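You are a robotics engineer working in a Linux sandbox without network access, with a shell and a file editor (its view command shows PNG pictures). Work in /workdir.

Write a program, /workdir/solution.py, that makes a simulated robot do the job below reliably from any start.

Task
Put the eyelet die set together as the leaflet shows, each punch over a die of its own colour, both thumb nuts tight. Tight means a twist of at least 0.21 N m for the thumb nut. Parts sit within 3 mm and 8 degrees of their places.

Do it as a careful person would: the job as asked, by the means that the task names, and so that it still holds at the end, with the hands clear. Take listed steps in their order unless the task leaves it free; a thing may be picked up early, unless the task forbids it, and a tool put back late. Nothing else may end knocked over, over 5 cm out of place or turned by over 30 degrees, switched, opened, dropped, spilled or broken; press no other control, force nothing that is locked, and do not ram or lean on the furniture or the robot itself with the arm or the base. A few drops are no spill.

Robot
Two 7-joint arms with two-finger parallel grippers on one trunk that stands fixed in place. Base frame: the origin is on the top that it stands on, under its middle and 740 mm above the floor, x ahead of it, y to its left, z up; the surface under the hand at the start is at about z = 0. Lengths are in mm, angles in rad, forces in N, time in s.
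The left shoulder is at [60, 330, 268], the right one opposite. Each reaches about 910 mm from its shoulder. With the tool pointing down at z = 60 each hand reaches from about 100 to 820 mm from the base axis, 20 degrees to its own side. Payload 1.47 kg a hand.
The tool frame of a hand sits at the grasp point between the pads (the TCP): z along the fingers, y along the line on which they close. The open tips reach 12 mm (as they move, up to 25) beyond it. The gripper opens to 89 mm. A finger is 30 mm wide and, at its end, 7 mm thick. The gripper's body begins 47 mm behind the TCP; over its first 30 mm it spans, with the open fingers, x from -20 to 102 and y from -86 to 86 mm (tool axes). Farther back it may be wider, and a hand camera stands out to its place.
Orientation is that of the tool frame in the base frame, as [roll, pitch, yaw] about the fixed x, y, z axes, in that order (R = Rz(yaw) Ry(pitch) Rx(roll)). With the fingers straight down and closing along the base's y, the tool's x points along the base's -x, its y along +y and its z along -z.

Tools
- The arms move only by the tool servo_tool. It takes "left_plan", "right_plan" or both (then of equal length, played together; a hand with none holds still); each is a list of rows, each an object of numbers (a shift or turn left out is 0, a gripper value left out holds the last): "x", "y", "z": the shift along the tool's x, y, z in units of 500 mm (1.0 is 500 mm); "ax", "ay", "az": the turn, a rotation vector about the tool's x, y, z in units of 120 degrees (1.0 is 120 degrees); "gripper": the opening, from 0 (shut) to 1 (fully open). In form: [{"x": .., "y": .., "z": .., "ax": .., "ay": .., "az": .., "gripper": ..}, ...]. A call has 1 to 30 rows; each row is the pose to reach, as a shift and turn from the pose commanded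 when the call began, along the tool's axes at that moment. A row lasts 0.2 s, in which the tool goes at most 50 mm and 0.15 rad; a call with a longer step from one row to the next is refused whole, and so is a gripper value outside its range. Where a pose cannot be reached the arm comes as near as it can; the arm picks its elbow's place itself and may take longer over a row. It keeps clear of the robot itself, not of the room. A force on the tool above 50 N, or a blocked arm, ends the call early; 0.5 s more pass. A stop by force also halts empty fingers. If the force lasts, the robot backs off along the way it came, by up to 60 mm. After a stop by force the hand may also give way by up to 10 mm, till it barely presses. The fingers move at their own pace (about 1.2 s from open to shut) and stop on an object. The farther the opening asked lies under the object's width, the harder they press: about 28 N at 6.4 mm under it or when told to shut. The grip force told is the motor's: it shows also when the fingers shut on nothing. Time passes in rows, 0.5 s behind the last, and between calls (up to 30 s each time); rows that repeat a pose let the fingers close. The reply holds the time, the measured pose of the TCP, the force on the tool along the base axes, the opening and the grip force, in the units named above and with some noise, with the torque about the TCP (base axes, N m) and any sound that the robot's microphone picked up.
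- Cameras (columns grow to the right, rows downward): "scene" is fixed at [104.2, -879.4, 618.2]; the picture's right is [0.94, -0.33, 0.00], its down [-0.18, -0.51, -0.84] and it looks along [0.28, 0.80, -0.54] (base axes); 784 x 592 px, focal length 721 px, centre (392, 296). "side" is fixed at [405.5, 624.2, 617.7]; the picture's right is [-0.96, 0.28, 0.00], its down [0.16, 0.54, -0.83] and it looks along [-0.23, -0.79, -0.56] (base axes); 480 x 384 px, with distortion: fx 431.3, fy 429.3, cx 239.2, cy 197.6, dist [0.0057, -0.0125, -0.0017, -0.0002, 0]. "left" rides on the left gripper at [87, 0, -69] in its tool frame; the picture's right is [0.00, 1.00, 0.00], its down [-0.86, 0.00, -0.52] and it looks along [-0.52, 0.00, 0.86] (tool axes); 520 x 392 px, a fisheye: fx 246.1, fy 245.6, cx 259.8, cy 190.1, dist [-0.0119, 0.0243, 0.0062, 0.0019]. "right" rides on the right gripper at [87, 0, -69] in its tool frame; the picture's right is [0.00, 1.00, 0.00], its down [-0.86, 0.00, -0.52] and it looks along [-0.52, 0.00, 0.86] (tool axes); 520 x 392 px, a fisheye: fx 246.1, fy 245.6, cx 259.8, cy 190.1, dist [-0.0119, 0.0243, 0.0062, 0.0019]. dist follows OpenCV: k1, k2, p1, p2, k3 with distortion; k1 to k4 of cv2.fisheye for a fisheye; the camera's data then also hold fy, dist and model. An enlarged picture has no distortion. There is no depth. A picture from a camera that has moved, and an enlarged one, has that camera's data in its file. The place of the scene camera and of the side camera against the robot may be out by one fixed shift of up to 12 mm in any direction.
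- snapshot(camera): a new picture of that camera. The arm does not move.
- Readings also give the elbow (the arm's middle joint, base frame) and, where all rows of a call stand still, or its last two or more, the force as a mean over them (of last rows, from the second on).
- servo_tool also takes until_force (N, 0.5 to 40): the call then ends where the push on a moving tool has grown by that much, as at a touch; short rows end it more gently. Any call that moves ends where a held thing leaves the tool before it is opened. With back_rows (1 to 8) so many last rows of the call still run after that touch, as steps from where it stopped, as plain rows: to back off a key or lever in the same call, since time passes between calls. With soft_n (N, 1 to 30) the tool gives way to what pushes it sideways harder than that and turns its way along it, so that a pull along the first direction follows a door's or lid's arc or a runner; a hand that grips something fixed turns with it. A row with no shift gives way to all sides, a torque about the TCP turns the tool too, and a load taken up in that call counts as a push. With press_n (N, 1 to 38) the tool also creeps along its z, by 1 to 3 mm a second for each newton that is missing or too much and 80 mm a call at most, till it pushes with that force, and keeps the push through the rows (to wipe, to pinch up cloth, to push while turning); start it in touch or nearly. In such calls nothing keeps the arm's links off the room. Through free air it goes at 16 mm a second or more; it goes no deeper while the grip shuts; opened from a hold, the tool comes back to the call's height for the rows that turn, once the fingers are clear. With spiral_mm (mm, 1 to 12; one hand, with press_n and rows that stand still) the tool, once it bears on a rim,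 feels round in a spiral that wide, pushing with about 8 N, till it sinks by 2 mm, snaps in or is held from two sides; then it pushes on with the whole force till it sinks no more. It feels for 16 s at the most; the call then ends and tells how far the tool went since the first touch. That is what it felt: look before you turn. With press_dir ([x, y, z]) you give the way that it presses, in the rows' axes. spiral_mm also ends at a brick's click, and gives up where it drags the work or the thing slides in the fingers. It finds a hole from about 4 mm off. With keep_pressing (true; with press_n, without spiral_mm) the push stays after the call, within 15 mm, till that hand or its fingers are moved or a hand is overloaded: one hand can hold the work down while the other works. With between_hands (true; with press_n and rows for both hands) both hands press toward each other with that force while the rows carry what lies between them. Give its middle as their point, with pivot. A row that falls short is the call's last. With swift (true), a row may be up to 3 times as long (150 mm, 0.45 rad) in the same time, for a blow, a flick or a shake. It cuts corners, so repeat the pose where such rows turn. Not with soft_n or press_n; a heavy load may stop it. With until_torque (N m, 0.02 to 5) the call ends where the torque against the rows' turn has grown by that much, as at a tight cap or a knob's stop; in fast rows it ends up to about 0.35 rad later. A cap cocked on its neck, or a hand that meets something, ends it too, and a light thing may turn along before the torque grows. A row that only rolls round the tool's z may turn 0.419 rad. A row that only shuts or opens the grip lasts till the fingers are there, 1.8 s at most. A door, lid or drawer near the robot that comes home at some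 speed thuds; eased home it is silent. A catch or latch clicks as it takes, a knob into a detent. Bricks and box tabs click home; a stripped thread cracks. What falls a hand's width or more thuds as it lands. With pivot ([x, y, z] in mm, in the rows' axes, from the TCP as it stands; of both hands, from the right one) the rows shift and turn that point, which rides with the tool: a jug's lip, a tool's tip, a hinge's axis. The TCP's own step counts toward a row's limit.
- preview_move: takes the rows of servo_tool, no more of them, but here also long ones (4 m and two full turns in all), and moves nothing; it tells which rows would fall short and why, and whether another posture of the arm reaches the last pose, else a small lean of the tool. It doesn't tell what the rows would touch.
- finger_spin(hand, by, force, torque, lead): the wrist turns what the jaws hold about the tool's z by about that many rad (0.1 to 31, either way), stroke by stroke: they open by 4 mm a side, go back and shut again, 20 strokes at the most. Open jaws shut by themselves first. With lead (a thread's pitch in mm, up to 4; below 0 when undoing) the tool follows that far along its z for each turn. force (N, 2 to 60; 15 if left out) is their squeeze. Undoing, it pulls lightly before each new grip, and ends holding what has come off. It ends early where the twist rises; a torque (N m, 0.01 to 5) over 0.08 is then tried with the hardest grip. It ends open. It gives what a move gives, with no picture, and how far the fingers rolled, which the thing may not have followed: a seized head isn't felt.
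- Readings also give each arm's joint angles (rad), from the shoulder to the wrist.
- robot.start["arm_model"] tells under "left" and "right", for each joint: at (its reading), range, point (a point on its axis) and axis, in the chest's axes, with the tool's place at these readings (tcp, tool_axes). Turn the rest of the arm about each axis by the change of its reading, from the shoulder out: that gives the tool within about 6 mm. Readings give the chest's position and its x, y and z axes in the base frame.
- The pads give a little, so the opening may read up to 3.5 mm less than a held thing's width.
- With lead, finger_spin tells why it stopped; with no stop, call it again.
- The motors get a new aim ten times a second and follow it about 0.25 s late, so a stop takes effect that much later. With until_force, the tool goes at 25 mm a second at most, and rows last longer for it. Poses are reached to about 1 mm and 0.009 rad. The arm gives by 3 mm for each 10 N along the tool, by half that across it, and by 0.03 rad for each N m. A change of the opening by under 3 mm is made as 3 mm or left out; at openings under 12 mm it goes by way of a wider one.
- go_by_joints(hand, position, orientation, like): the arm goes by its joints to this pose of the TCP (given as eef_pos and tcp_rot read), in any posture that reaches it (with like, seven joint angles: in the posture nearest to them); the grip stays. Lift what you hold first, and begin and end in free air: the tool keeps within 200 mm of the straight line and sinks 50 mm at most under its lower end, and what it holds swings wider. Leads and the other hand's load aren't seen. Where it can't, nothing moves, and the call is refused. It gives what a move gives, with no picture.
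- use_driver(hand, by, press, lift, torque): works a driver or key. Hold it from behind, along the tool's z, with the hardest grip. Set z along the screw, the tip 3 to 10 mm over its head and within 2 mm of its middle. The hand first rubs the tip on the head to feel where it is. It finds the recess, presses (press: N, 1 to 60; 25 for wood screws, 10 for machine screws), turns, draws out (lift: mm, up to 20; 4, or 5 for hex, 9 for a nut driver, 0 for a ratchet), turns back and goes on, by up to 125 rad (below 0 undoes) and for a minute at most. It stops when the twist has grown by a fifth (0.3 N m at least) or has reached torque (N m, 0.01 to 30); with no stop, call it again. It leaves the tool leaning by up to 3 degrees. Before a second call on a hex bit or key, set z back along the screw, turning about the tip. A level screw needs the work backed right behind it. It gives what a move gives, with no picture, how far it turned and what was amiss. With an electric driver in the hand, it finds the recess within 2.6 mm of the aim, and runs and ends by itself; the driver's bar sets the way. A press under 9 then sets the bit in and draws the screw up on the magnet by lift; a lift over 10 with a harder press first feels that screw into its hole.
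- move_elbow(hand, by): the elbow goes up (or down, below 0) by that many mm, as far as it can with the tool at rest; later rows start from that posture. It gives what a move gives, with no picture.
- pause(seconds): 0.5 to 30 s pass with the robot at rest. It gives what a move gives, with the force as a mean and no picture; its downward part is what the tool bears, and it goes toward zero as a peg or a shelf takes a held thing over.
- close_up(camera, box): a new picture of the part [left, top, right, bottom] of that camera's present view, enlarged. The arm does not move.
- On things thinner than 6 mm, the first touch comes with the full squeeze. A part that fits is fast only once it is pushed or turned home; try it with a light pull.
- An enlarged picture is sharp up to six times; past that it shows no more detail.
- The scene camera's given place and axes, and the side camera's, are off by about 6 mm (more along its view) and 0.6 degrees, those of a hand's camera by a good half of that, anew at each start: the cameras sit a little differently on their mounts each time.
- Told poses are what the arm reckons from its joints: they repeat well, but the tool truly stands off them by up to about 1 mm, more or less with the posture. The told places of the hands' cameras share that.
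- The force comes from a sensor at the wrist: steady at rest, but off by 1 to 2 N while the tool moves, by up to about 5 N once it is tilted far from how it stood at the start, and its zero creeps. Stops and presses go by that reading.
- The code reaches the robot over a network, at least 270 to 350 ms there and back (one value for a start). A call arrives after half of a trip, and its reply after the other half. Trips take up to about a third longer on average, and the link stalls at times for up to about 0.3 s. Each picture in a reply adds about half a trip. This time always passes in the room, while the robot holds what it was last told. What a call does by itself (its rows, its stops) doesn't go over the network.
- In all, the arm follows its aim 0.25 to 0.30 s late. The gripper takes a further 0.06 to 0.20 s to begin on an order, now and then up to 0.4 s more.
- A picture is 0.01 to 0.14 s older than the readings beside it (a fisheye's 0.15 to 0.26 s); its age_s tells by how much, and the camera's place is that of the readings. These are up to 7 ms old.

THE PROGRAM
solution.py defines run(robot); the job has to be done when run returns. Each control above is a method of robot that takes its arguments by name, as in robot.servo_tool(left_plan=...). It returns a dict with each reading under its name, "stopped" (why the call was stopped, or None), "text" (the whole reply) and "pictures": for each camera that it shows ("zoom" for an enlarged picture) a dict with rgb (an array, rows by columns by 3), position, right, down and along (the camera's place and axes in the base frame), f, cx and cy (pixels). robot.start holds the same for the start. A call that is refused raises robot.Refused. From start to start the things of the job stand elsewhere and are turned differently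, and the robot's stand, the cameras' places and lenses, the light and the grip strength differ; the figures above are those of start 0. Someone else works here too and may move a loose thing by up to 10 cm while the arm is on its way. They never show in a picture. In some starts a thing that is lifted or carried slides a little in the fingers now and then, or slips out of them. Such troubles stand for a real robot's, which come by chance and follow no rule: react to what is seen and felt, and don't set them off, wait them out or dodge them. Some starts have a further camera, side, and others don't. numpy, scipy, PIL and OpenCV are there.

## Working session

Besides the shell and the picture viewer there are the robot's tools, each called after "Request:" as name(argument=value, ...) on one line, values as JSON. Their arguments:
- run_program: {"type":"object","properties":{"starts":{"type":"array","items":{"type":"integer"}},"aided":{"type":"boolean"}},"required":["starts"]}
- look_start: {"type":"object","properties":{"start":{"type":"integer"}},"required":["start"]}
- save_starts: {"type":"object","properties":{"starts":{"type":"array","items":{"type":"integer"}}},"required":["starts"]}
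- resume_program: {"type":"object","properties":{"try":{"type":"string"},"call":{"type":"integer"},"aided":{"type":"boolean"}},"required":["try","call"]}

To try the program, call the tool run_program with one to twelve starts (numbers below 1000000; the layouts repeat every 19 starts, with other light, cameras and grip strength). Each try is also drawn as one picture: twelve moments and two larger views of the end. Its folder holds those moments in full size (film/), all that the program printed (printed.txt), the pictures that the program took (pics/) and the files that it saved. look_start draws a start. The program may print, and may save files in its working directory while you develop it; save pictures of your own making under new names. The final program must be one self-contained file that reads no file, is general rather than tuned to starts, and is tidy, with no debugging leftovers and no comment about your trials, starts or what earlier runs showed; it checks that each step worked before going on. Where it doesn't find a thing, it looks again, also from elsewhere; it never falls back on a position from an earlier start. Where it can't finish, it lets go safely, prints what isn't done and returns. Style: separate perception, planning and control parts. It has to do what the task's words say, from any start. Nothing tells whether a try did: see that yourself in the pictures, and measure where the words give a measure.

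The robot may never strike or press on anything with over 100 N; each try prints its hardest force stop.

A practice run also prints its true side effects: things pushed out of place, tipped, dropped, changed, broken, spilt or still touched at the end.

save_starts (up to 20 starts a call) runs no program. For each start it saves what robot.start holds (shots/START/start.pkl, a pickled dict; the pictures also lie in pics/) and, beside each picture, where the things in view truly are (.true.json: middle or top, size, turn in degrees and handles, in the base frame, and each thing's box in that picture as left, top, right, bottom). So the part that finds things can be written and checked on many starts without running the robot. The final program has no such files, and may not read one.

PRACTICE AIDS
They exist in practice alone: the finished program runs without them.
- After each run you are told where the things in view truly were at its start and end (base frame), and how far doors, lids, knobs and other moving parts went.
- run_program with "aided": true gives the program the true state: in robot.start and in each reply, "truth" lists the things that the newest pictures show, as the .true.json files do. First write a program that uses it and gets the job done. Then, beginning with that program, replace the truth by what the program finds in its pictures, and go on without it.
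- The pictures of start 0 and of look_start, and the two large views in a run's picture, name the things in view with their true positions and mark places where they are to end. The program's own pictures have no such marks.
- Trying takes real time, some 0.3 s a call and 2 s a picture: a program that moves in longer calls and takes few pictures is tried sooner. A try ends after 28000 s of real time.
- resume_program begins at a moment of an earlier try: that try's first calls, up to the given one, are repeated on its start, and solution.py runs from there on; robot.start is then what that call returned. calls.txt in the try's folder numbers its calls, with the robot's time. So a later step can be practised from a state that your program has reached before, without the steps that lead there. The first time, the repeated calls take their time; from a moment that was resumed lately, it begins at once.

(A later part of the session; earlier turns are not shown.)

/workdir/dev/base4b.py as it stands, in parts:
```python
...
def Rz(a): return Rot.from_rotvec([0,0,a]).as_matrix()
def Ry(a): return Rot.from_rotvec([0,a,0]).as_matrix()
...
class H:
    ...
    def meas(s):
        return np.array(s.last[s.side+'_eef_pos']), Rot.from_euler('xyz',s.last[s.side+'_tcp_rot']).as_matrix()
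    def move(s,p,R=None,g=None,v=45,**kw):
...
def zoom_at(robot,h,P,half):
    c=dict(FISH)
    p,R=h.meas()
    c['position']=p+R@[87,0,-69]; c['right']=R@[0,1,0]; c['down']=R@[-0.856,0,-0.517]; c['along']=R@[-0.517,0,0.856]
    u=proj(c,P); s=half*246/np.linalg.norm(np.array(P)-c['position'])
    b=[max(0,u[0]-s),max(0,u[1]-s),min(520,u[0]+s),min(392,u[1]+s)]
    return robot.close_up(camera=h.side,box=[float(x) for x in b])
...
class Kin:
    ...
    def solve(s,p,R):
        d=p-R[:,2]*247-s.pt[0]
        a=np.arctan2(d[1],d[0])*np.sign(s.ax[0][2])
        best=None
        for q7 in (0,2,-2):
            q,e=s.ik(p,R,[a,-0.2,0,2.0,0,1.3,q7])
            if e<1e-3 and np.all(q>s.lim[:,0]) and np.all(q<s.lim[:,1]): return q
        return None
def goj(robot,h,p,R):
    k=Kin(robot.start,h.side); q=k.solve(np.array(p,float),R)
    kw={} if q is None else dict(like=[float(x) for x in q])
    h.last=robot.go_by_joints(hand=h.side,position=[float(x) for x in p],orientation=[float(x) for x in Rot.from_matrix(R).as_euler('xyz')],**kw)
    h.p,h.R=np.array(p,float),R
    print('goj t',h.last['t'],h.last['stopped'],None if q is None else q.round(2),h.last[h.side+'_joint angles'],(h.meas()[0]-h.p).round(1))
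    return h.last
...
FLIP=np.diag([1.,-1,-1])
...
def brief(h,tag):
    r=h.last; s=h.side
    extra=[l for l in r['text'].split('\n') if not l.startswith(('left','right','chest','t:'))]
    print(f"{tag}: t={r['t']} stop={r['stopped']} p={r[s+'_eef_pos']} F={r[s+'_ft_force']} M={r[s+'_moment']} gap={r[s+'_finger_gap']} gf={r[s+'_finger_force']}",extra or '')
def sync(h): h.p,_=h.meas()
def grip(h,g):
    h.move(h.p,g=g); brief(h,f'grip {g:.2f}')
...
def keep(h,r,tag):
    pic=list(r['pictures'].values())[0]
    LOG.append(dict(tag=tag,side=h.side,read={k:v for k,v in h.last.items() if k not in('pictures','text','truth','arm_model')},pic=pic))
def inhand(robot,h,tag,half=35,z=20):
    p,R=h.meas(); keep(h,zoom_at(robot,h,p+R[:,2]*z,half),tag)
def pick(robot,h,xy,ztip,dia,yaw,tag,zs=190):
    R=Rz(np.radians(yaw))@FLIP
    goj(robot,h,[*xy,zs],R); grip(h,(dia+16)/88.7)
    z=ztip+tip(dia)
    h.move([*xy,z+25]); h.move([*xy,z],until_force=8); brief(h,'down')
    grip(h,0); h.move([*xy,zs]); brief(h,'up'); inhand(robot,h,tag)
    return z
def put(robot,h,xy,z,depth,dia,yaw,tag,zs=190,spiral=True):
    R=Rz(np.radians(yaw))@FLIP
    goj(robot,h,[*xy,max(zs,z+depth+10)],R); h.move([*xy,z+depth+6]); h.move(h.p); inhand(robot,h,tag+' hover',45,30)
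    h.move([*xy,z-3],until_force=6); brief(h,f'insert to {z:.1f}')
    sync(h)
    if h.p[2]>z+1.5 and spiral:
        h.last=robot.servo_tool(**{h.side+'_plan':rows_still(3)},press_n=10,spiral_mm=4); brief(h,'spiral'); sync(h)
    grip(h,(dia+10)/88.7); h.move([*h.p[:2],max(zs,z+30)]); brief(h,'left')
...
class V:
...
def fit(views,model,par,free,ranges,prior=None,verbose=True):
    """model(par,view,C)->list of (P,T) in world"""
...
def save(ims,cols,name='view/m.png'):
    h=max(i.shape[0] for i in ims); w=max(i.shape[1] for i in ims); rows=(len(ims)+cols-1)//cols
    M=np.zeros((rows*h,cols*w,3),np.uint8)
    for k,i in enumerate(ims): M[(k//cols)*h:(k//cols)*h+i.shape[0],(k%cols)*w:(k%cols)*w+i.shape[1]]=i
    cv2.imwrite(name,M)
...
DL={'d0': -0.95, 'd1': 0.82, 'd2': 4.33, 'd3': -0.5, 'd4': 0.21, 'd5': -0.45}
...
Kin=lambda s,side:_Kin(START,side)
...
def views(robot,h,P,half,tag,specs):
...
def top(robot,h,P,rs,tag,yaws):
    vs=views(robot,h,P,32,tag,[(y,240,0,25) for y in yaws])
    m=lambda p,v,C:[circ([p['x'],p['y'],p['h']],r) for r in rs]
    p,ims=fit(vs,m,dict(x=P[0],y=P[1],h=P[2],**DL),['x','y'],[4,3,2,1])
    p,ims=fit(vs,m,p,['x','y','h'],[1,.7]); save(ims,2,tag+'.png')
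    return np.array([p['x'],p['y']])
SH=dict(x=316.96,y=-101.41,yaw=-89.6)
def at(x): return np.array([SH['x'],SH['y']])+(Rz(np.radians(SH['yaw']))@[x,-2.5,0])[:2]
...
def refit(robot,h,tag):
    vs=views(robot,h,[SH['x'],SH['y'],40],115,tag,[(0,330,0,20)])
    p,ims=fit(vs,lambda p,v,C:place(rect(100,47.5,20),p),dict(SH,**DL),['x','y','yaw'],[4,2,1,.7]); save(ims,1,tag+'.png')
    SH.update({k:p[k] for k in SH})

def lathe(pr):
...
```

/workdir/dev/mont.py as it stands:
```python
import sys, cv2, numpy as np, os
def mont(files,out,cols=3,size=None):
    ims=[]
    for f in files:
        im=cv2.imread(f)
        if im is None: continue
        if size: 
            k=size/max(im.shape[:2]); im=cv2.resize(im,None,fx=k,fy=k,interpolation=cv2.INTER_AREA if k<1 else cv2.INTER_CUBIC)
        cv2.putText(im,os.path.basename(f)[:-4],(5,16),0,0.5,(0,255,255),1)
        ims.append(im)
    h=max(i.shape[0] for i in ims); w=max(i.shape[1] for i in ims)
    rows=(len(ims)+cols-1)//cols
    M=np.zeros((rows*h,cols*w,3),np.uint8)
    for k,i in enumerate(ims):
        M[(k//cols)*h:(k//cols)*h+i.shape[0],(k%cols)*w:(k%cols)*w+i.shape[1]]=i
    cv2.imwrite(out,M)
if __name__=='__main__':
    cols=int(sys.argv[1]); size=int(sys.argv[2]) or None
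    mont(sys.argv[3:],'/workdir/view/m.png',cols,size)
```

View /workdir/view/m.png

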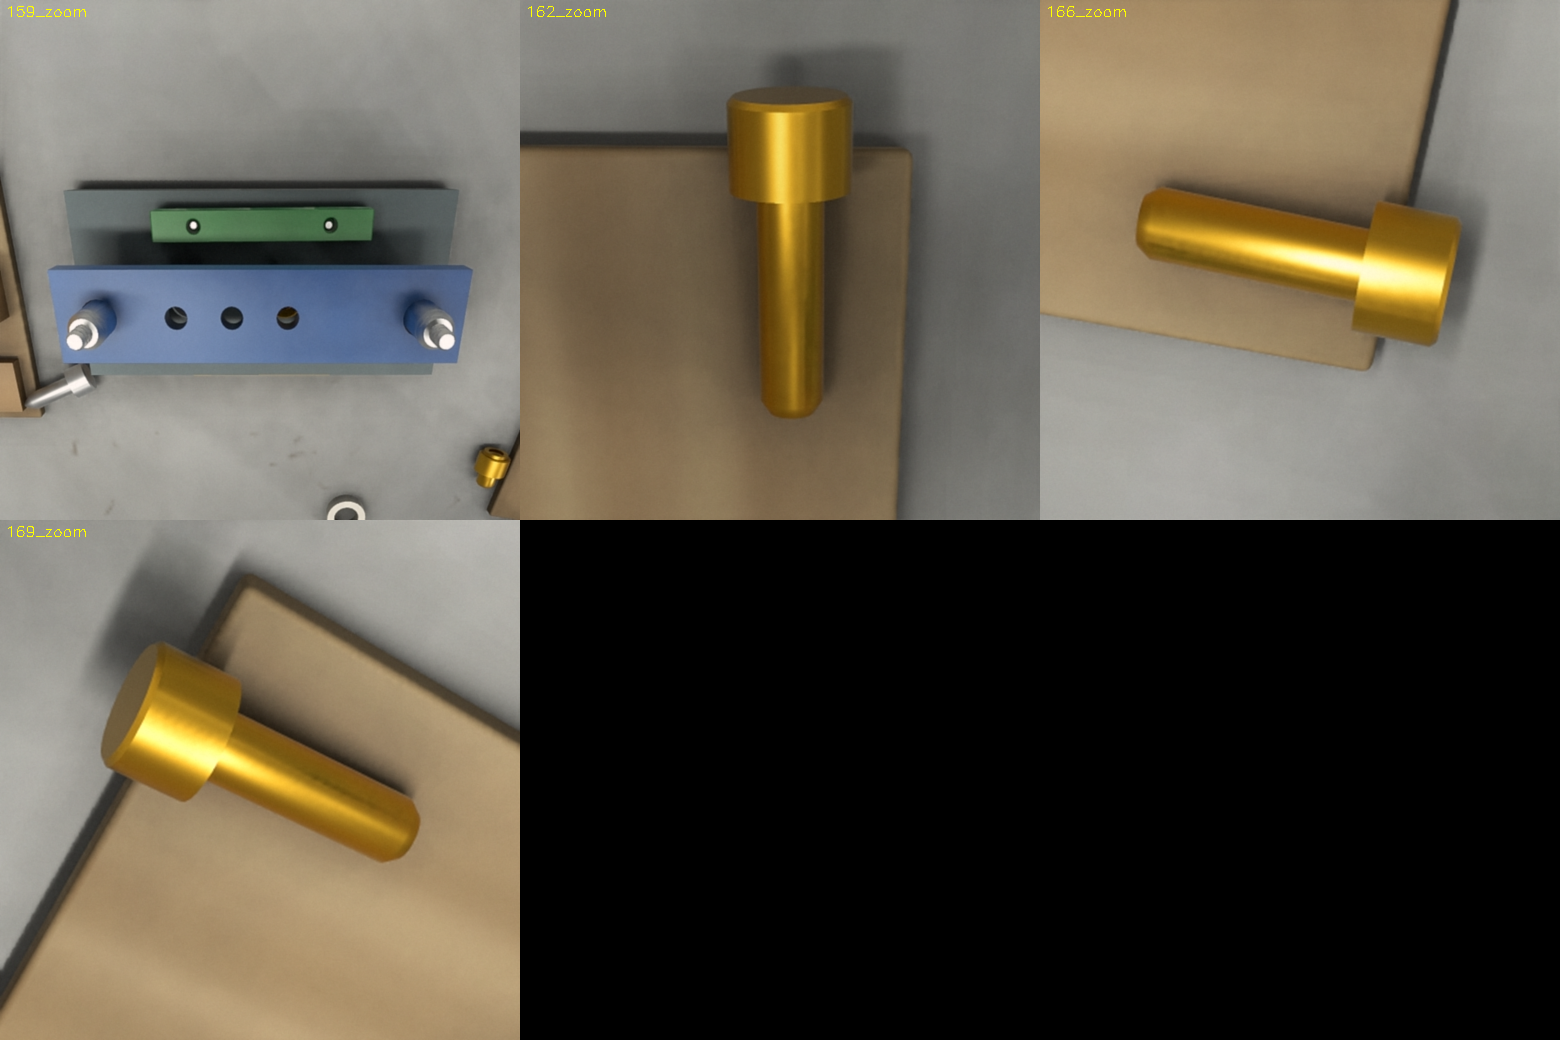

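```bash
cd /workdir; cat > /tmp/g3.py <<'E'
exec(open('dev/base4b.py').read())
LOG=pickle.load(open('runs/012_start4/log.pkl','rb'))['log']
def vs(*tags): return [V(l['pic']) for l in LOG if l['tag'] in tags]
def lat(f): return lambda p,v,C: lathe(f(p))(p,v,C)
pp=lambda p:[(p['rt'],0),(p['rs'],p['z1']),(p['rs'],p['z2']),(p['rh'],p['z2']),(p['rh'],p['z3']),(p['rh']-1,p['z4'])]
p=dict(x=411,y=54,z=14,az=3,tilt=82,rt=3,rs=4.8,z1=2.5,z2=32,rh=9,z3=43,z4=44,**DL)
W=vs('hp lying')
p,i3=fit(W,lat(pp),p,['x','y','z','az','tilt'],[5,4,3,2,1])
p,i3=fit(W,lat(pp),p,['x','y','z','az','tilt','rt','rs','z1','z2','rh','z3','z4'],[1.5,1,1,.7])
save(i3,3)
k=Kin(None,'right')
a=Rot.from_euler('ZY',[p['az'],p['tilt']],degrees=True).as_matrix()[:,2]; head=np.array([p['x'],p['y'],p['z']])+38*a
print(head,a)
for el in (40,45,50,55,60,70):
    R=Rz(np.radians(p['az']+180))@FLIP@Ry(np.radians(90-el))
    print(el,R[:,2].round(2),R[:,0].round(2),k.solve(head,R),Kin(None,'left').solve(head,R))
E
python3 /tmp/g3.py
```

```text
med 0.155 {'x': 409.97, 'y': 55.15, 'z': 13.89, 'az': 1.04, 'tilt': 83.91}
med 0.084 {'x': 410.11, 'y': 55.21, 'z': 12.81, 'az': 0.92, 'tilt': 82.16, 'rt': 3.49, 'rs': 4.92, 'z1': 1.78, 'z2': 32.09, 'rh': 8.94, 'z3': 43.36, 'z4': 44.18}
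[447.75  55.82  17.99] [0.99 0.02 0.14]
40 [-0.77 -0.01 -0.64] [-0.64 -0.01  0.77] [ 0.58  1.29  0.    0.72  0.45  1.89 -2.61] [ 0.43  0.97  0.    1.29  0.34  1.69 -2.8 ]
45 [-0.71 -0.01 -0.71] [-0.71 -0.01  0.71] [ 0.6   1.14  0.    0.95  0.4   1.73 -2.64] [ 0.45  0.89  0.    1.41  0.32  1.57 -2.8 ]
50 [-0.64 -0.01 -0.77] [-0.77 -0.01  0.64] [ 0.62  1.03  0.    1.12  0.37  1.59 -2.65] [ 0.47  0.81  0.    1.52  0.3   1.46 -2.8 ]
55 [-0.57 -0.01 -0.82] [-0.82 -0.01  0.57] [ 0.64  0.94  0.    1.25  0.34  1.47 -2.65] [ 0.48  0.74  0.    1.63  0.29  1.34 -2.79]
60 [-0.5  -0.01 -0.87] [-0.87 -0.01  0.5 ] [ 0.66  0.87  0.    1.38  0.31  1.34 -2.64] [ 0.5   0.67  0.    1.73  0.27  1.22 -2.78]
70 [-0.34 -0.01 -0.94] [-0.94 -0.02  0.34] [ 0.7   0.74  0.    1.59  0.24  1.1  -2.6 ] [ 0.54  0.55  0.    1.91  0.22  0.99 -2.73]
```

View /workdir/view/m.png

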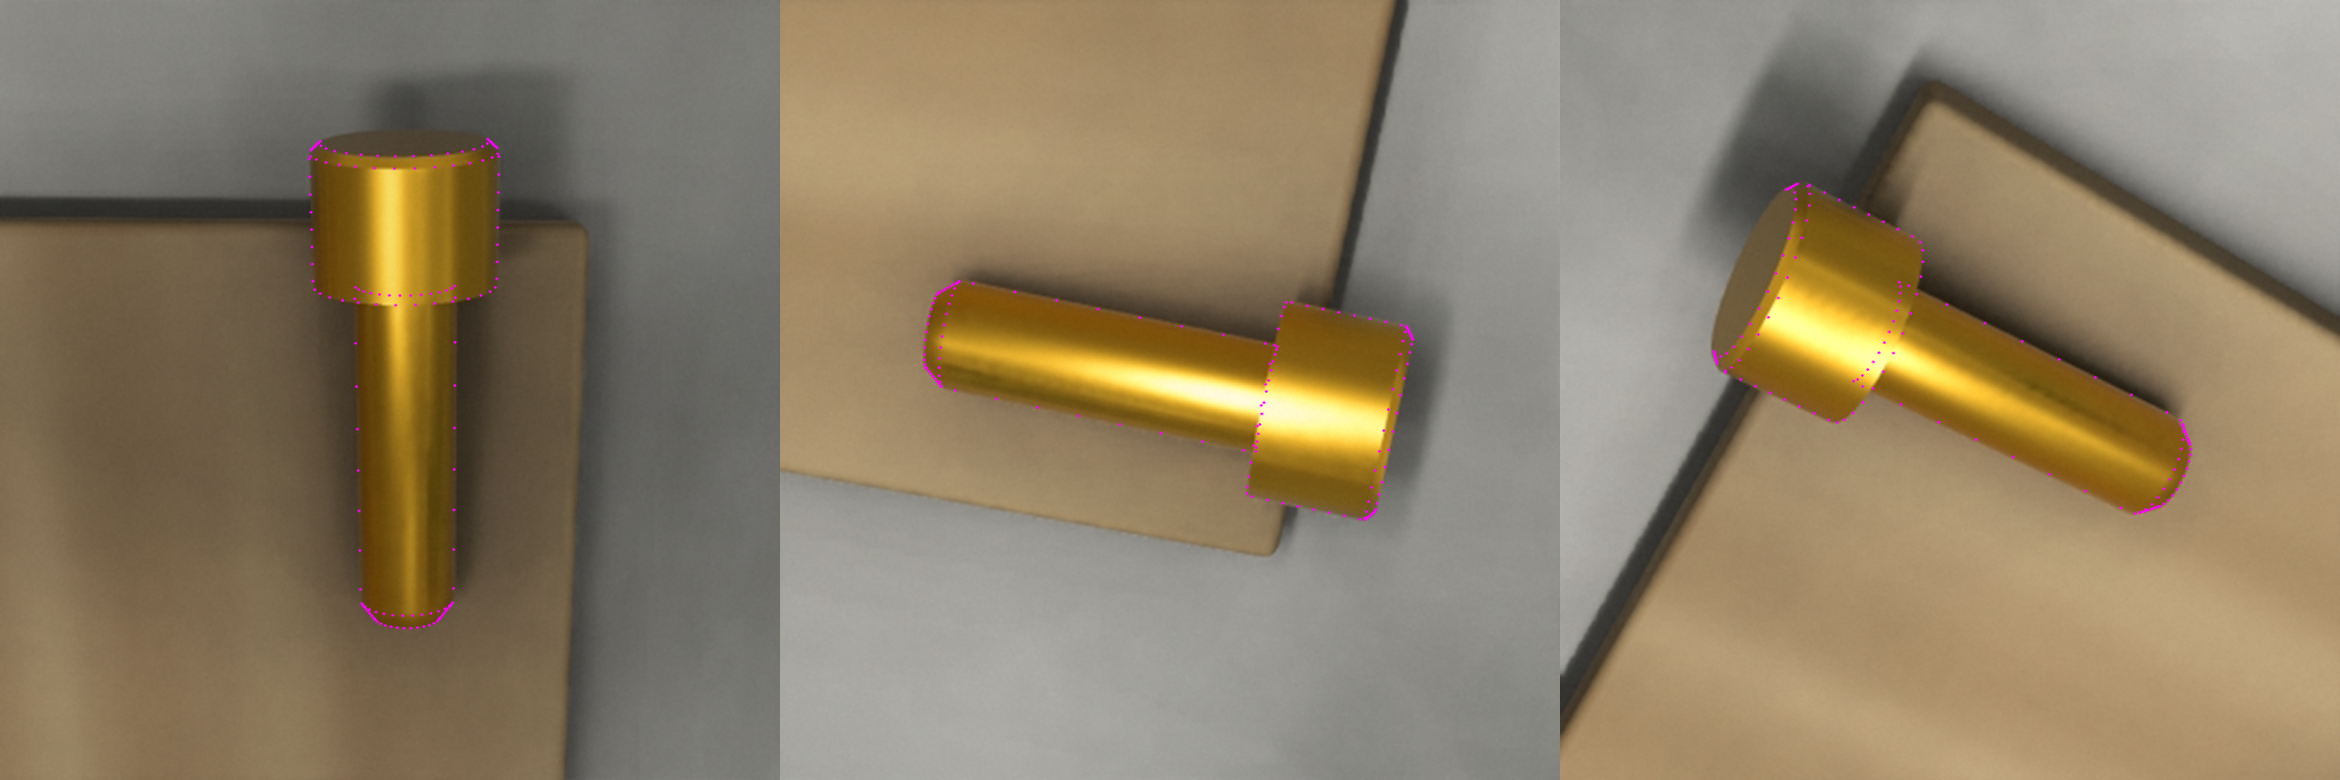

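```bash
cd /workdir; cp dev/base4b.py solution.py; cat >> solution.py <<'E'
HP=[(3.5,0),(4.95,1.8),(4.95,32),(9,32),(9,43.2),(8.2,44)]
def axis(p): return Rot.from_euler('ZY',[p['az'],p['tilt']],degrees=True).as_matrix()[:,2]
def run(robot):
    h=H(robot,'right')
    try:
        z=pick(robot,h,[447.2,55.8],11,18,0.9,'hp')
        R=Rz(np.radians(-90))@FLIP
        goj(robot,h,[450,-230,190],R); h.move([450,-230,z+5]); h.move([450,-230,z-12],until_force=4); brief(h,'lay'); sync(h)
        grip(h,.35); h.move([450,-230,190])
        W=views(robot,h,[450,-215,8],38,'hp2',[(0,240,0,25),(100,240,0,15)])
        p=dict(x=450,y=-192.5,z=4,az=-90,tilt=82,**DL)
        p,im=fit(W,lathe(HP),p,['x','y','z','az','tilt'],[5,4,3,2,1,.7]); save(im,2,'hp2.png')
        a=axis(p); head=np.array([p['x'],p['y'],p['z']])+38*a
        u=np.array([0,0,1.])-a*a[2]; u/=np.linalg.norm(u); al=np.radians(40)
        def frame(a,u):
            zt=-a*np.cos(al)-u*np.sin(al); xt=-a*np.sin(al)+u*np.cos(al)
            return np.stack([xt,np.cross(zt,xt),zt],1)
        G=np.array([-10.5,0,25-5.1]); R=frame(a,u); P=head-R@G
        goj(robot,h,P+[0,0,150],R); grip(h,32/88.7); h.move(P+[0,0,20]); h.move(P,until_force=6); brief(h,'down')
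        grip(h,0); h.move(P+[0,0,170]); brief(h,'up'); keep(h,zoom_at(robot,h,h.p+R@(G+[10,0,12]),35),'inhand')
        R=frame(np.array([0,0,1.]),np.array([-1.,0,0])); P=np.r_[at(39),78+38]-R@G
        goj(robot,h,P+[0,0,90],R); h.move(P+[0,0,8]); h.move(h.p); brief(h,'hover'); print(P)
        keep(h,zoom_at(robot,h,h.p+R@(G+[10,0,12]),40),'hover')
        h.move(P-[0,0,11],until_force=5); brief(h,'insert'); sync(h)
        keep(h,zoom_at(robot,h,h.p+R@(G+[10,0,12]),40),'in')
        if h.meas()[0][2]<P[2]-5:
            grip(h,.33); h.move(h.p+[0,0,100])
            refit(robot,h,'after')
    finally:
        pickle.dump(dict(log=LOG),open('log.pkl','wb'))
E
```

```text
(no output)
```

Request:
resume_program(try="runs/011_start4", call=128)

```text
start 4: the program ran to its end; ended at 310 s after 36 calls; force stops 0; side effects: none; picture: runs/013_start4/film.png
truly, at the start (base frame, mm): die shoe middle [321.0, -100.0, 60.0], turned -90.0 degrees; eyelet die middle [500.0, 9.0, 13.0], turned -159.0 degrees; eyelet punch middle [192.0, 255.0, 7.0], turned 28.0 degrees; eyelet die middle [189.0, 86.0, 13.0], turned -23.0 degrees; eyelet punch middle [257.0, 23.0, 12.0], turned 21.0 degrees; hook die middle [231.0, -90.0, 11.0], turned 38.0 degrees; hook punch middle [419.0, 55.0, 31.0], turned 118.0 degrees; hook die middle [450.0, -13.0, 11.0], turned 29.0 degrees; hook punch middle [67.0, 71.0, 22.0], turned -141.0 degrees; die spring middle [447.0, -61.0, 22.0], turned -125.0 degrees; nylon collar middle [167.0, -161.0, 5.0], turned 18.0 degrees; die spring middle [138.0, 53.0, 22.0], turned 97.0 degrees; nylon collar middle [509.0, 234.0, 5.0], turned 122.0 degrees; punch holder middle [268.0, -301.0, 28.0], turned 171.0 degrees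; striker plate middle [256.0, -374.0, 25.0], turned 171.0 degrees; edge fence middle [246.0, -436.0, 29.0], turned 171.0 degrees
truly, at the end (base frame, mm): die shoe middle [318.0, -101.0, 60.0], turned -90.0 degrees; eyelet die middle [500.0, 9.0, 13.0], turned -159.0 degrees; eyelet punch middle [192.0, 255.0, 7.0], turned 28.0 degrees; eyelet die middle [315.0, -62.0, 23.0], turned -103.0 degrees; eyelet punch middle [257.0, 23.0, 12.0], turned 21.0 degrees; hook die middle [204.0, -252.0, 10.0], turned 82.0 degrees; hook punch middle [316.0, -140.0, 68.0], turned 123.0 degrees; hook die middle [315.0, -114.0, 21.0], turned -4.0 degrees; hook punch middle [67.0, 71.0, 22.0], turned -141.0 degrees; die spring middle [316.0, -176.0, 42.0], turned 136.0 degrees; nylon collar middle [167.0, -161.0, 5.0], turned 18.0 degrees; die spring middle [315.0, -25.0, 42.0], turned -106.0 degrees; nylon collar middle [509.0, 234.0, 5.0], turned 122.0 degrees; punch holder middle [315.0, -101.0, 71.0], turned -90.0 degrees; striker plate middle [256.0, -374.0, 25.0], turned 171.0 degrees; edge fence middle [350.0, -101.0, 28.0], turned -89.0 degrees
0.0, -0.02, 0.01] gap=33.9 gf=0.0 
grip 0.00: t=262.4 stop=None p=[447.5, 55.9, 36.2] F=[-0.1, 0.2, 0.1] M=[-0.02, 0.0, 0.01] gap=17.6 gf=23.0 
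up: t=264.3 stop=None p=[446.8, 55.8, 190.3] F=[0.0, 0.1, -0.7] M=[-0.01, 0.0, 0.0] gap=17.6 gf=23.2 
goj t 267.1 None [ 0.25 -0.18  0.    2.35  0.    0.97  1.82] [0.258, -0.178, -0.007, 2.347, -0.002, 0.972, 1.82] [-0.3 -0.6 -0.2]
lay: t=270.6 stop=stopped in row 1 (right hand): the force on the tool changed by as much as was asked; the commanded pose now lies on the row's line, as far along as the tool got p=[450.1, -230.6, 27.1] F=[-0.3, 0.3, 0.2] M=[0.0, -0.08, 0.01] gap=17.6 gf=23.2 ["stopped in row 1 (right hand): the force on the tool changed by as much as was asked; the commanded pose now lies on the row's line, as far along as the tool got"]
grip 0.35: t=272.1 stop=None p=[450.1, -230.6, 27.1] F=[-0.5, -0.1, 0.1] M=[0.02, -0.08, 0.01] gap=31.6 gf=0.0 
goj t 276.6 None [ 0.34 -0.35  0.    2.54  0.    0.95  0.34] [0.349, -0.351, -0.01, 2.543, -0.007, 0.946, 0.342] [0.3 0.5 0.1]
goj t 281.4 None [ 0.24 -0.14  0.    2.37  0.    0.91 -1.51] [0.291, -0.14, -0.054, 2.368, -0.009, 0.913, -1.506] [0.7 0.2 0.3]
med 0.088 {'x': 449.08, 'y': -193.86, 'z': 4.83, 'az': -89.87, 'tilt': 81.74}
goj t 285.4 None [-0.12 -0.1   0.    2.4   0.82  1.12 -2.17] [-0.093, -0.099, -0.026, 2.398, 0.82, 1.124, -2.175] [-0.2 -0.1 -0. ]
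grip 0.36: t=286.5 stop=None p=[448.9, -236.8, 182.1] F=[-0.2, 0.1, 0.4] M=[-0.05, -0.03, -0.02] gap=31.6 gf=0.0 
down: t=289.7 stop=None p=[448.5, -236.6, 31.7] F=[-0.1, 0.0, 0.3] M=[-0.03, -0.02, -0.01] gap=31.6 gf=0.1 
grip 0.00: t=291.2 stop=None p=[448.6, -236.9, 31.9] F=[-0.2, -0.2, 0.2] M=[0.02, -0.02, -0.01] gap=17.6 gf=22.7 
up: t=293.0 stop=None p=[448.9, -236.9, 202.3] F=[-0.2, 0.0, -0.1] M=[-0.04, -0.04, -0.02] gap=17.6 gf=23.0 
goj t 296.4 None [ 1.02 -0.95  0.    2.98 -0.79  0.88 -1.67] [1.018, -0.956, 0.005, 2.983, -0.787, 0.873, -1.67] [-0.5  0.1  0.2]
hover: t=298.8 stop=None p=[294.0, -140.3, 132.6] F=[-0.2, 0.7, -0.6] M=[-0.07, -0.04, -0.05] gap=17.6 gf=22.9 
[ 293.9  -140.43  124.5 ]
insert: t=301.0 stop=None p=[294.2, -140.6, 113.7] F=[-0.4, 0.7, -0.4] M=[-0.05, -0.03, -0.04] gap=17.6 gf=23.1 
grip 0.33: t=303.1 stop=None p=[294.2, -140.6, 113.8] F=[-0.3, 0.3, 0.2] M=[-0.03, -0.02, -0.02] gap=29.6 gf=0.0 
goj t 308.4 None [ 0.77 -0.52  0.    2.33  0.    1.33  0.77] [0.73, -0.522, 0.035, 2.334, 0.019, 1.328, 0.754] [-0.1  0.   0.3]
med 0.186 {'x': 316.99, 'y': -102.07, 'yaw': -89.65}
```

```bash
cd /workdir; cut -c1-250 runs/013_start4/printed.txt; python3 dev/mont.py 4 450 runs/013_start4/pics/*zoom.png
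```

```text
goj t 255.8 None [0.78 0.29 0.   1.79 0.   1.07 0.77] [0.728, 0.29, 0.065, 1.782, -0.023, 1.073, 0.78] [0.2 0.3 0. ]
grip 0.38: t=257.1 stop=None p=[447.4, 55.6, 189.7] F=[0.0, -0.2, -0.1] M=[0.02, 0.0, 0.01] gap=33.9 gf=0.1 
down: t=260.7 stop=None p=[447.4, 55.8, 36.0] F=[-0.2, 0.0, 0.0] M=[0.0, -0.02, 0.01] gap=33.9 gf=0.0 
grip 0.00: t=262.4 stop=None p=[447.5, 55.9, 36.2] F=[-0.1, 0.2, 0.1] M=[-0.02, 0.0, 0.01] gap=17.6 gf=23.0 
up: t=264.3 stop=None p=[446.8, 55.8, 190.3] F=[0.0, 0.1, -0.7] M=[-0.01, 0.0, 0.0] gap=17.6 gf=23.2 
goj t 267.1 None [ 0.25 -0.18  0.    2.35  0.    0.97  1.82] [0.258, -0.178, -0.007, 2.347, -0.002, 0.972, 1.82] [-0.3 -0.6 -0.2]
lay: t=270.6 stop=stopped in row 1 (right hand): the force on the tool changed by as much as was asked; the commanded pose now lies on the row's line, as far along as the tool got p=[450.1, -230.6, 27.1] F=[-0.3, 0.3, 0.2] M=[0.0, -0.08, 0.01] gap=17
grip 0.35: t=272.1 stop=None p=[450.1, -230.6, 27.1] F=[-0.5, -0.1, 0.1] M=[0.02, -0.08, 0.01] gap=31.6 gf=0.0 
goj t 276.6 None [ 0.34 -0.35  0.    2.54  0.    0.95  0.34] [0.349, -0.351, -0.01, 2.543, -0.007, 0.946, 0.342] [0.3 0.5 0.1]
goj t 281.4 None [ 0.24 -0.14  0.    2.37  0.    0.91 -1.51] [0.291, -0.14, -0.054, 2.368, -0.009, 0.913, -1.506] [0.7 0.2 0.3]
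med 0.088 {'x': 449.08, 'y': -193.86, 'z': 4.83, 'az': -89.87, 'tilt': 81.74}
goj t 285.4 None [-0.12 -0.1   0.    2.4   0.82  1.12 -2.17] [-0.093, -0.099, -0.026, 2.398, 0.82, 1.124, -2.175] [-0.2 -0.1 -0. ]
grip 0.36: t=286.5 stop=None p=[448.9, -236.8, 182.1] F=[-0.2, 0.1, 0.4] M=[-0.05, -0.03, -0.02] gap=31.6 gf=0.0 
down: t=289.7 stop=None p=[448.5, -236.6, 31.7] F=[-0.1, 0.0, 0.3] M=[-0.03, -0.02, -0.01] gap=31.6 gf=0.1 
grip 0.00: t=291.2 stop=None p=[448.6, -236.9, 31.9] F=[-0.2, -0.2, 0.2] M=[0.02, -0.02, -0.01] gap=17.6 gf=22.7 
up: t=293.0 stop=None p=[448.9, -236.9, 202.3] F=[-0.2, 0.0, -0.1] M=[-0.04, -0.04, -0.02] gap=17.6 gf=23.0 
goj t 296.4 None [ 1.02 -0.95  0.    2.98 -0.79  0.88 -1.67] [1.018, -0.956, 0.005, 2.983, -0.787, 0.873, -1.67] [-0.5  0.1  0.2]
hover: t=298.8 stop=None p=[294.0, -140.3, 132.6] F=[-0.2, 0.7, -0.6] M=[-0.07, -0.04, -0.05] gap=17.6 gf=22.9 
[ 293.9  -140.43  124.5 ]
insert: t=301.0 stop=None p=[294.2, -140.6, 113.7] F=[-0.4, 0.7, -0.4] M=[-0.05, -0.03, -0.04] gap=17.6 gf=23.1 
grip 0.33: t=303.1 stop=None p=[294.2, -140.6, 113.8] F=[-0.3, 0.3, 0.2] M=[-0.03, -0.02, -0.02] gap=29.6 gf=0.0 
goj t 308.4 None [ 0.77 -0.52  0.    2.33  0.    1.33  0.77] [0.73, -0.522, 0.035, 2.334, 0.019, 1.328, 0.754] [-0.1  0.   0.3]
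med 0.186 {'x': 316.99, 'y': -102.07, 'yaw': -89.65}
```

View /workdir/view/m.png

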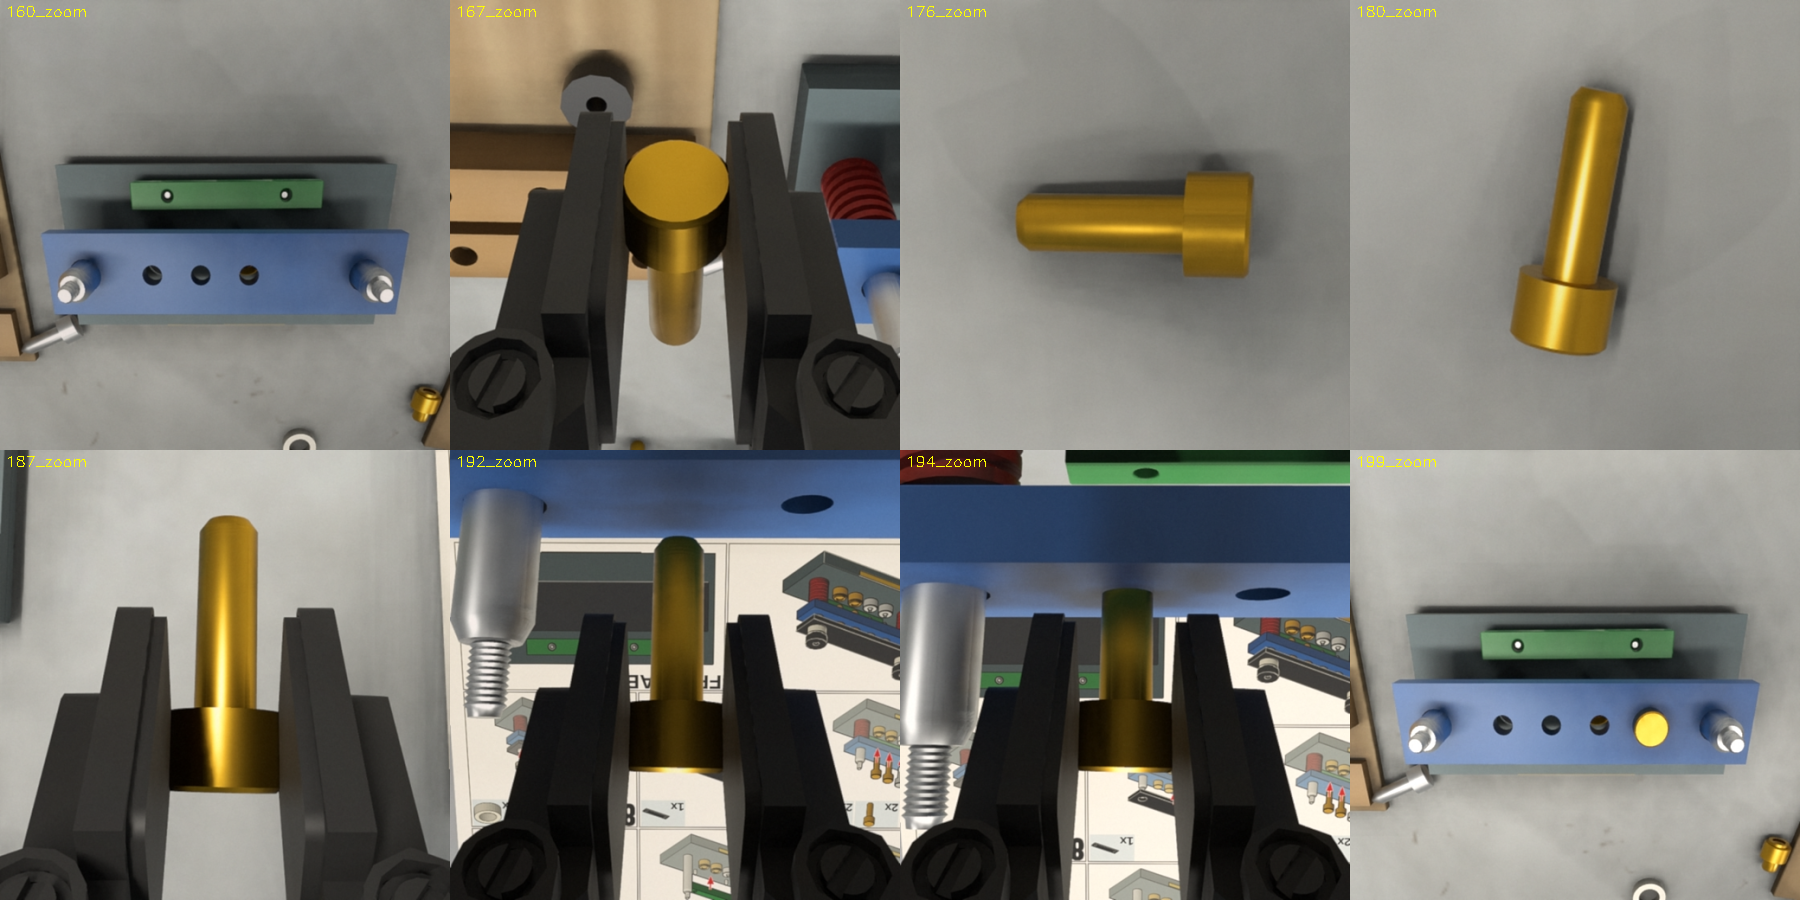

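```bash
cd /workdir; tail -2 runs/013_start4/calls.txt; cp dev/base4b.py solution.py; cat >> solution.py <<'E'
def run(robot):
    h=H(robot,'right')
    SH.update(x=317.0,y=-101.7,yaw=-89.6)
    try:
        z=pick(robot,h,[254.83,-374.6],22,42,170.7-180,'striker')
        put(robot,h,at(0),z+69,31,42,SH['yaw']+180,'striker',spiral=False)
        xy=top(robot,h,[167,-161,10],[13,8.4],'c1',[40,140])
        z=pick(robot,h,xy,2,26,90,'c1')
        put(robot,h,at(75),z+99,22,26,SH['yaw']+180,'c1',spiral=False)
        refit(robot,h,'after collar')
        z=pick(robot,h,[356.08,85.94],12,29,7.45+15+60,'nut')
        R=Rz(np.radians(40))@FLIP; xy=at(75); z0=z-9+120.5
        goj(robot,h,[*xy,190],R); h.move([*xy,z0+5]); h.move(h.p); inhand(robot,h,'nut hover',40,30); print('z0',z0)
        h.move([*xy,z0-12],until_force=4); brief(h,'touch'); sync(h); inhand(robot,h,'nut touch',40,30)
        for i in range(4):
            h.last=robot.finger_spin(hand='right',by=31,force=15,torque=0.35,lead=1.25); brief(h,'spin'); print(h.last['text'][-600:])
            h.p,h.R=h.meas(); inhand(robot,h,'nut spin',40,30)
            if h.last['stopped']: break
    finally:
        pickle.dump(dict(log=LOG),open('log.pkl','wb'))
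E
```

```text
163 309.5 s servo_tool
164 309.9 s close_up
```

Request:
resume_program(try="runs/013_start4", call=164)

```text
start 4: the program ran to its end; ended at 392 s after 52 calls; force stops 0; side effects: none; picture: runs/014_start4/film.png
truly, at the start (base frame, mm): die shoe middle [321.0, -100.0, 60.0], turned -90.0 degrees; eyelet die middle [500.0, 9.0, 13.0], turned -159.0 degrees; eyelet punch middle [192.0, 255.0, 7.0], turned 28.0 degrees; eyelet die middle [189.0, 86.0, 13.0], turned -23.0 degrees; eyelet punch middle [257.0, 23.0, 12.0], turned 21.0 degrees; hook die middle [231.0, -90.0, 11.0], turned 38.0 degrees; hook punch middle [419.0, 55.0, 31.0], turned 118.0 degrees; hook die middle [450.0, -13.0, 11.0], turned 29.0 degrees; hook punch middle [67.0, 71.0, 22.0], turned -141.0 degrees; die spring middle [447.0, -61.0, 22.0], turned -125.0 degrees; nylon collar middle [167.0, -161.0, 5.0], turned 18.0 degrees; die spring middle [138.0, 53.0, 22.0], turned 97.0 degrees; nylon collar middle [509.0, 234.0, 5.0], turned 122.0 degrees; punch holder middle [268.0, -301.0, 28.0], turned 171.0 degrees; striker plate middle [256.0, -374.0, 25.0], turned 171.0 degrees; edge fence middle [246.0, -436.0, 29.0], turned 171.0 degrees
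truly, at the end (base frame, mm): die shoe middle [318.0, -101.0, 60.0], turned -90.0 degrees; eyelet die middle [500.0, 9.0, 13.0], turned -159.0 degrees; eyelet punch middle [192.0, 255.0, 7.0], turned 28.0 degrees; eyelet punch middle [257.0, 23.0, 12.0], turned 21.0 degrees; hook die middle [204.0, -252.0, 10.0], turned 82.0 degrees; hook punch middle [316.0, -140.0, 68.0], turned 124.0 degrees; hook punch middle [67.0, 71.0, 22.0], turned -141.0 degrees; die spring middle [316.0, -176.0, 42.0], turned 136.0 degrees; nylon collar middle [316.0, -176.0, 107.0], turned 15.0 degrees; die spring middle [315.0, -25.0, 42.0], turned -106.0 degrees; nylon collar middle [509.0, 234.0, 5.0], turned 122.0 degrees; punch holder middle [315.0, -100.0, 71.0], turned -90.0 degrees; striker plate middle [316.0, -101.0, 92.0], turned -90.0 degrees; edge fence middle [350.0, -101.0, 28.0], turned -89.0 degrees; thumb nut middle [496.0, 150.0, 8.0], turned -147.0 degrees; thumb nut middle [357.0, 86.0, 17.0], turned -52.0 degrees
0.02, -0.05, 0.0] gap=36.3 gf=0.0 
goj t 368.8 None [ 0.77 -0.52  0.    2.33  0.    1.33  0.77] [0.737, -0.525, 0.033, 2.337, 0.014, 1.326, 0.764] [-0.5  0.4  0.1]
med 0.158 {'x': 316.97, 'y': -101.45, 'yaw': -89.55}
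goj t 373.0 None [ 0.95  0.17  0.    1.95  0.    1.03 -0.49] [0.901, 0.173, 0.054, 1.943, -0.012, 1.028, -0.483] [ 0.4  0.4 -0.2]
grip 0.51: t=374.5 stop=None p=[356.5, 86.1, 190.0] F=[-0.3, 0.4, 0.2] M=[-0.05, -0.05, 0.0] gap=45.6 gf=0.1 
down: t=377.6 stop=stopped in row 1 (right hand): the force on the tool changed by as much as was asked; the commanded pose now lies on the row's line, as far along as the tool got p=[356.8, 86.3, 57.2] F=[0.3, 0.2, 0.7] M=[-0.01, 0.02, 0.01] gap=45.6 gf=0.0 ["stopped in row 1 (right hand): the force on the tool changed by as much as was asked; the commanded pose now lies on the row's line, as far along as the tool got"]
grip 0.00: t=379.3 stop=None p=[356.2, 85.5, 57.2] F=[-0.2, 0.0, -0.2] M=[0.01, -0.03, 0.0] gap=0.0 gf=18.1 
up: t=381.1 stop=None p=[355.7, 85.6, 211.0] F=[-0.3, -0.1, -0.1] M=[0.02, -0.05, 0.01] gap=0.0 gf=17.9 
goj t 383.6 None [ 0.54 -0.57  0.    2.67  0.    1.04 -0.16] [0.532, -0.571, 0.007, 2.67, 0.005, 1.038, -0.161] [-0.4 -0.6  0.1]
z0 148.2243090408641
touch: t=388.0 stop=stopped in row 1 (right hand): the force on the tool changed by as much as was asked; the commanded pose now lies on the row's line, as far along as the tool got p=[315.0, -176.8, 144.9] F=[0.0, -0.1, 0.5] M=[0.01, 0.01, 0.01] gap=0.0 gf=18.0 ["stopped in row 1 (right hand): the force on the tool changed by as much as was asked; the commanded pose now lies on the row's line, as far along as the tool got"]
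spin: t=390.9 stop=the jaws are shut, and hold nothing p=[315.4, -176.3, 144.8] F=[-0.3, -0.3, 0.1] M=[0.05, -0.05, 0.01] gap=0.0 gf=17.9 ['fingers rolled: 0.0', 'strokes: 0', 'stopped: the jaws are shut, and hold nothing']
les: [-0.644, -0.597, -0.021, 2.37, -0.01, 1.368, 0.038]
left_elbow: [-37.1, 257.8, 540.0]
right_eef_pos: [315.4, -176.3, 144.8]
right_tcp_rot: [3.14, 0.002, 0.7]
right_ft_force: [-0.3, -0.3, 0.1]
right_mean force: [-0.13, -0.25, 0.01]
right_moment: [0.05, -0.05, 0.01]
right_finger_gap: 0.0
right_finger_force: 17.9
right_joint angles: [0.531, -0.485, 0.014, 2.752, 0.007, 0.876, -0.162]
right_elbow: [-17.9, -374.9, 552.1]
chest position: [-0.2, -0.0, 268.1]
chest axes: [[1.0, 0.0, 0.0], [0.0, 1.0, 0.0], [0.0, 0.0, 1.0]]
fingers rolled: 0.0
strokes: 0
stopped: the jaws are shut, and hold nothing
```

```bash
cd /workdir; cut -c1-700 runs/014_start4/printed.txt; python3 dev/mont.py 4 450 runs/014_start4/pics/*zoom.png
```

```text
goj t 312.4 None [-0.23 -1.04  0.    2.9   0.    1.28 -0.06] [-0.22, -1.04, -0.005, 2.904, -0.005, 1.278, -0.061] [-0.1 -0.3  0. ]
grip 0.65: t=313.9 stop=None p=[254.9, -374.7, 190.0] F=[-0.4, 0.2, -0.5] M=[-0.02, -0.05, 0.0] gap=57.7 gf=0.0 
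down: t=317.4 stop=None p=[254.9, -374.5, 45.7] F=[0.0, 0.2, 0.2] M=[-0.03, 0.0, 0.01] gap=57.7 gf=0.1 
grip 0.00: t=319.6 stop=None p=[254.9, -374.5, 45.8] F=[-0.4, 0.2, 0.7] M=[-0.04, -0.1, 0.02] gap=42.1 gf=22.8 
up: t=321.5 stop=None p=[254.7, -374.1, 189.6] F=[-0.1, 0.2, -4.6] M=[-0.02, -0.01, 0.01] gap=42.1 gf=22.5 
goj t 324.8 stopped (right hand): the held thing left the tool; the commanded pose is now the measured one [ 0.73 -0.39  0.    2.54  0.    0.99 -0.85] [0.719, -0.393, 0.014, 2.536, 0.002, 0.993, -0.848] [1.1 1.8 2.5]
insert to 114.7: t=330.1 stop=stopped in row 1 (right hand): the force on the tool changed by as much as was asked; the commanded pose now lies on the row's line, as far along as the tool got p=[315.7, -100.1, 123.2] F=[-0.8, -0.1, 0.4] M=[0.01, -0.05, 0.0] gap=0.0 gf=18.6 ["stopped in row 1 (right hand): the force on the tool changed by as much as was asked; the commanded pose now lies on the row's line, as far along as the tool got"]
grip 0.59: t=332.0 stop=None p=[315.9, -100.2, 123.0] F=[-0.3, -0.1, 0.0] M=[0.02, -0.03, 0.0] gap=51.9 gf=0.2 
left: t=333.3 stop=None p=[315.0, -101.1, 189.7] F=[-0.2, 0.1, -0.3] M=[-0.03, -0.02, 0.01] gap=51.9 gf=0.0 
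goj t 335.8 None [ 1.14 -1.4   0.    3.03  0.    1.51  0.44] [1.108, -1.403, 0.023, 3.032, 0.023, 1.511, 0.41] [ 0.1 -0.1 -0. ]
goj t 341.0 None [ 0.7  -1.03  0.    2.93  0.    1.24 -1.74] [0.71, -1.026, -0.012, 2.929, -0.01, 1.241, -1.737] [-0.2 -0.2 -0.2]
med 0.049 {'x': 165.63, 'y': -160.82}
med 0.026 {'x': 165.63, 'y': -160.86, 'h': 9.41}
goj t 345.1 None [ 1.01 -1.04  0.    2.91  0.    1.28 -0.56] [1.002, -1.047, 0.016, 2.908, 0.012, 1.279, -0.564] [-0.7  0.5  0. ]
grip 0.47: t=346.7 stop=None p=[165.5, -161.4, 189.7] F=[-0.3, -0.1, 0.1] M=[0.02, -0.05, 0.01] gap=42.1 gf=0.1 
down: t=351.2 stop=None p=[165.8, -161.0, 27.1] F=[0.1, 0.0, 0.0] M=[0.0, 0.02, 0.0] gap=42.1 gf=0.1 
grip 0.00: t=352.9 stop=None p=[165.4, -161.1, 26.6] F=[-0.2, 0.0, 0.0] M=[0.01, -0.02, 0.0] gap=25.4 gf=22.7 
up: t=354.7 stop=None p=[164.9, -160.5, 190.1] F=[0.1, 0.1, 0.6] M=[-0.01, 0.02, 0.0] gap=25.4 gf=23.1 
goj t 357.9 None [ 0.54 -0.57  0.    2.67  0.    1.04 -1.04] [0.539, -0.564, -0.002, 2.667, 0.003, 1.04, -1.04] [ 0.5  0.2 -0.4]
insert to 125.9: t=362.9 stop=stopped in row 1 (right hand): the force on the tool changed by as much as was asked; the commanded pose now lies on the row's line, as far along as the tool got p=[315.6, -176.4, 130.6] F=[-0.3, 0.4, 0.0] M=[-0.07, -0.03, 0.0] gap=25.4 gf=22.4 ["stopped in row 1 (right hand): the force on the tool changed by as much as was asked; the commanded pose now lies on the row's line, as far along as the tool got"]
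grip 0.41: t=364.4 stop=None p=[314.9, -177.0, 130.8] F=[0.1, 0.2, 0.0] M=[-0.04, 0.01, 0.0] gap=36.3 gf=0.1 
left: t=365.7 stop=None p=[314.8, -176.9, 189.9] F=[-0.4, 0.1, 0.1] M=[-0.02, -0.05, 0.0] gap=36.3 gf=0.0 
goj t 368.8 None [ 0.77 -0.52  0.    2.33  0.    1.33  0.77] [0.737, -0.525, 0.033, 2.337, 0.014, 1.326, 0.764] [-0.5  0.4  0.1]
med 0.158 {'x': 316.97, 'y': -101.45, 'yaw': -89.55}
goj t 373.0 None [ 0.95  0.17  0.    1.95  0.    1.03 -0.49] [0.901, 0.173, 0.054, 1.943, -0.012, 1.028, -0.483] [ 0.4  0.4 -0.2]
grip 0.51: t=374.5 stop=None p=[356.5, 86.1, 190.0] F=[-0.3, 0.4, 0.2] M=[-0.05, -0.05, 0.0] gap=45.6 gf=0.1 
down: t=377.6 stop=stopped in row 1 (right hand): the force on the tool changed by as much as was asked; the commanded pose now lies on the row's line, as far along as the tool got p=[356.8, 86.3, 57.2] F=[0.3, 0.2, 0.7] M=[-0.01, 0.02, 0.01] gap=45.6 gf=0.0 ["stopped in row 1 (right hand): the force on the tool changed by as much as was asked; the commanded pose now lies on the row's line, as far along as the tool got"]
grip 0.00: t=379.3 stop=None p=[356.2, 85.5, 57.2] F=[-0.2, 0.0, -0.2] M=[0.01, -0.03, 0.0] gap=0.0 gf=18.1 
up: t=381.1 stop=None p=[355.7, 85.6, 211.0] F=[-0.3, -0.1, -0.1] M=[0.02, -0.05, 0.01] gap=0.0 gf=17.9 
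goj t 383.6 None [ 0.54 -0.57  0.    2.67  0.    1.04 -0.16] [0.532, -0.571, 0.007, 2.67, 0.005, 1.038, -0.161] [-0.4 -0.6  0.1]
z0 148.2243090408641
touch: t=388.0 stop=stopped in row 1 (right hand): the force on the tool changed by as much as was asked; the commanded pose now lies on the row's line, as far along as the tool got p=[315.0, -176.8, 144.9] F=[0.0, -0.1, 0.5] M=[0.01, 0.01, 0.01] gap=0.0 gf=18.0 ["stopped in row 1 (right hand): the force on the tool changed by as much as was asked; the commanded pose now lies on the row's line, as far along as the tool got"]
spin: t=390.9 stop=the jaws are shut, and hold nothing p=[315.4, -176.3, 144.8] F=[-0.3, -0.3, 0.1] M=[0.05, -0.05, 0.01] gap=0.0 gf=17.9 ['fingers rolled: 0.0', 'strokes: 0', 'stopped: the jaws are shut, and hold nothing']
les: [-0.644, -0.597, -0.021, 2.37, -0.01, 1.368, 0.038]
left_elbow: [-37.1, 257.8, 540.0]
right_eef_pos: [315.4, -176.3, 144.8]
right_tcp_rot: [3.14, 0.002, 0.7]
right_ft_force: [-0.3, -0.3, 0.1]
right_mean force: [-0.13, -0.25, 0.01]
right_moment: [0.05, -0.05, 0.01]
right_finger_gap: 0.0
right_finger_force: 17.9
right_joint angles: [0.531, -0.485, 0.014, 2.752, 0.007, 0.876, -0.162]
right_elbow: [-17.9, -374.9, 552.1]
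chest position: [-0.2, -0.0, 268.1]
chest axes: [[1.0, 0.0, 0.0], [0.0, 1.0, 0.0], [0.0, 0.0, 1.0]]
fingers rolled: 0.0
strokes: 0
stopped: the jaws are shut, and hold nothing
```

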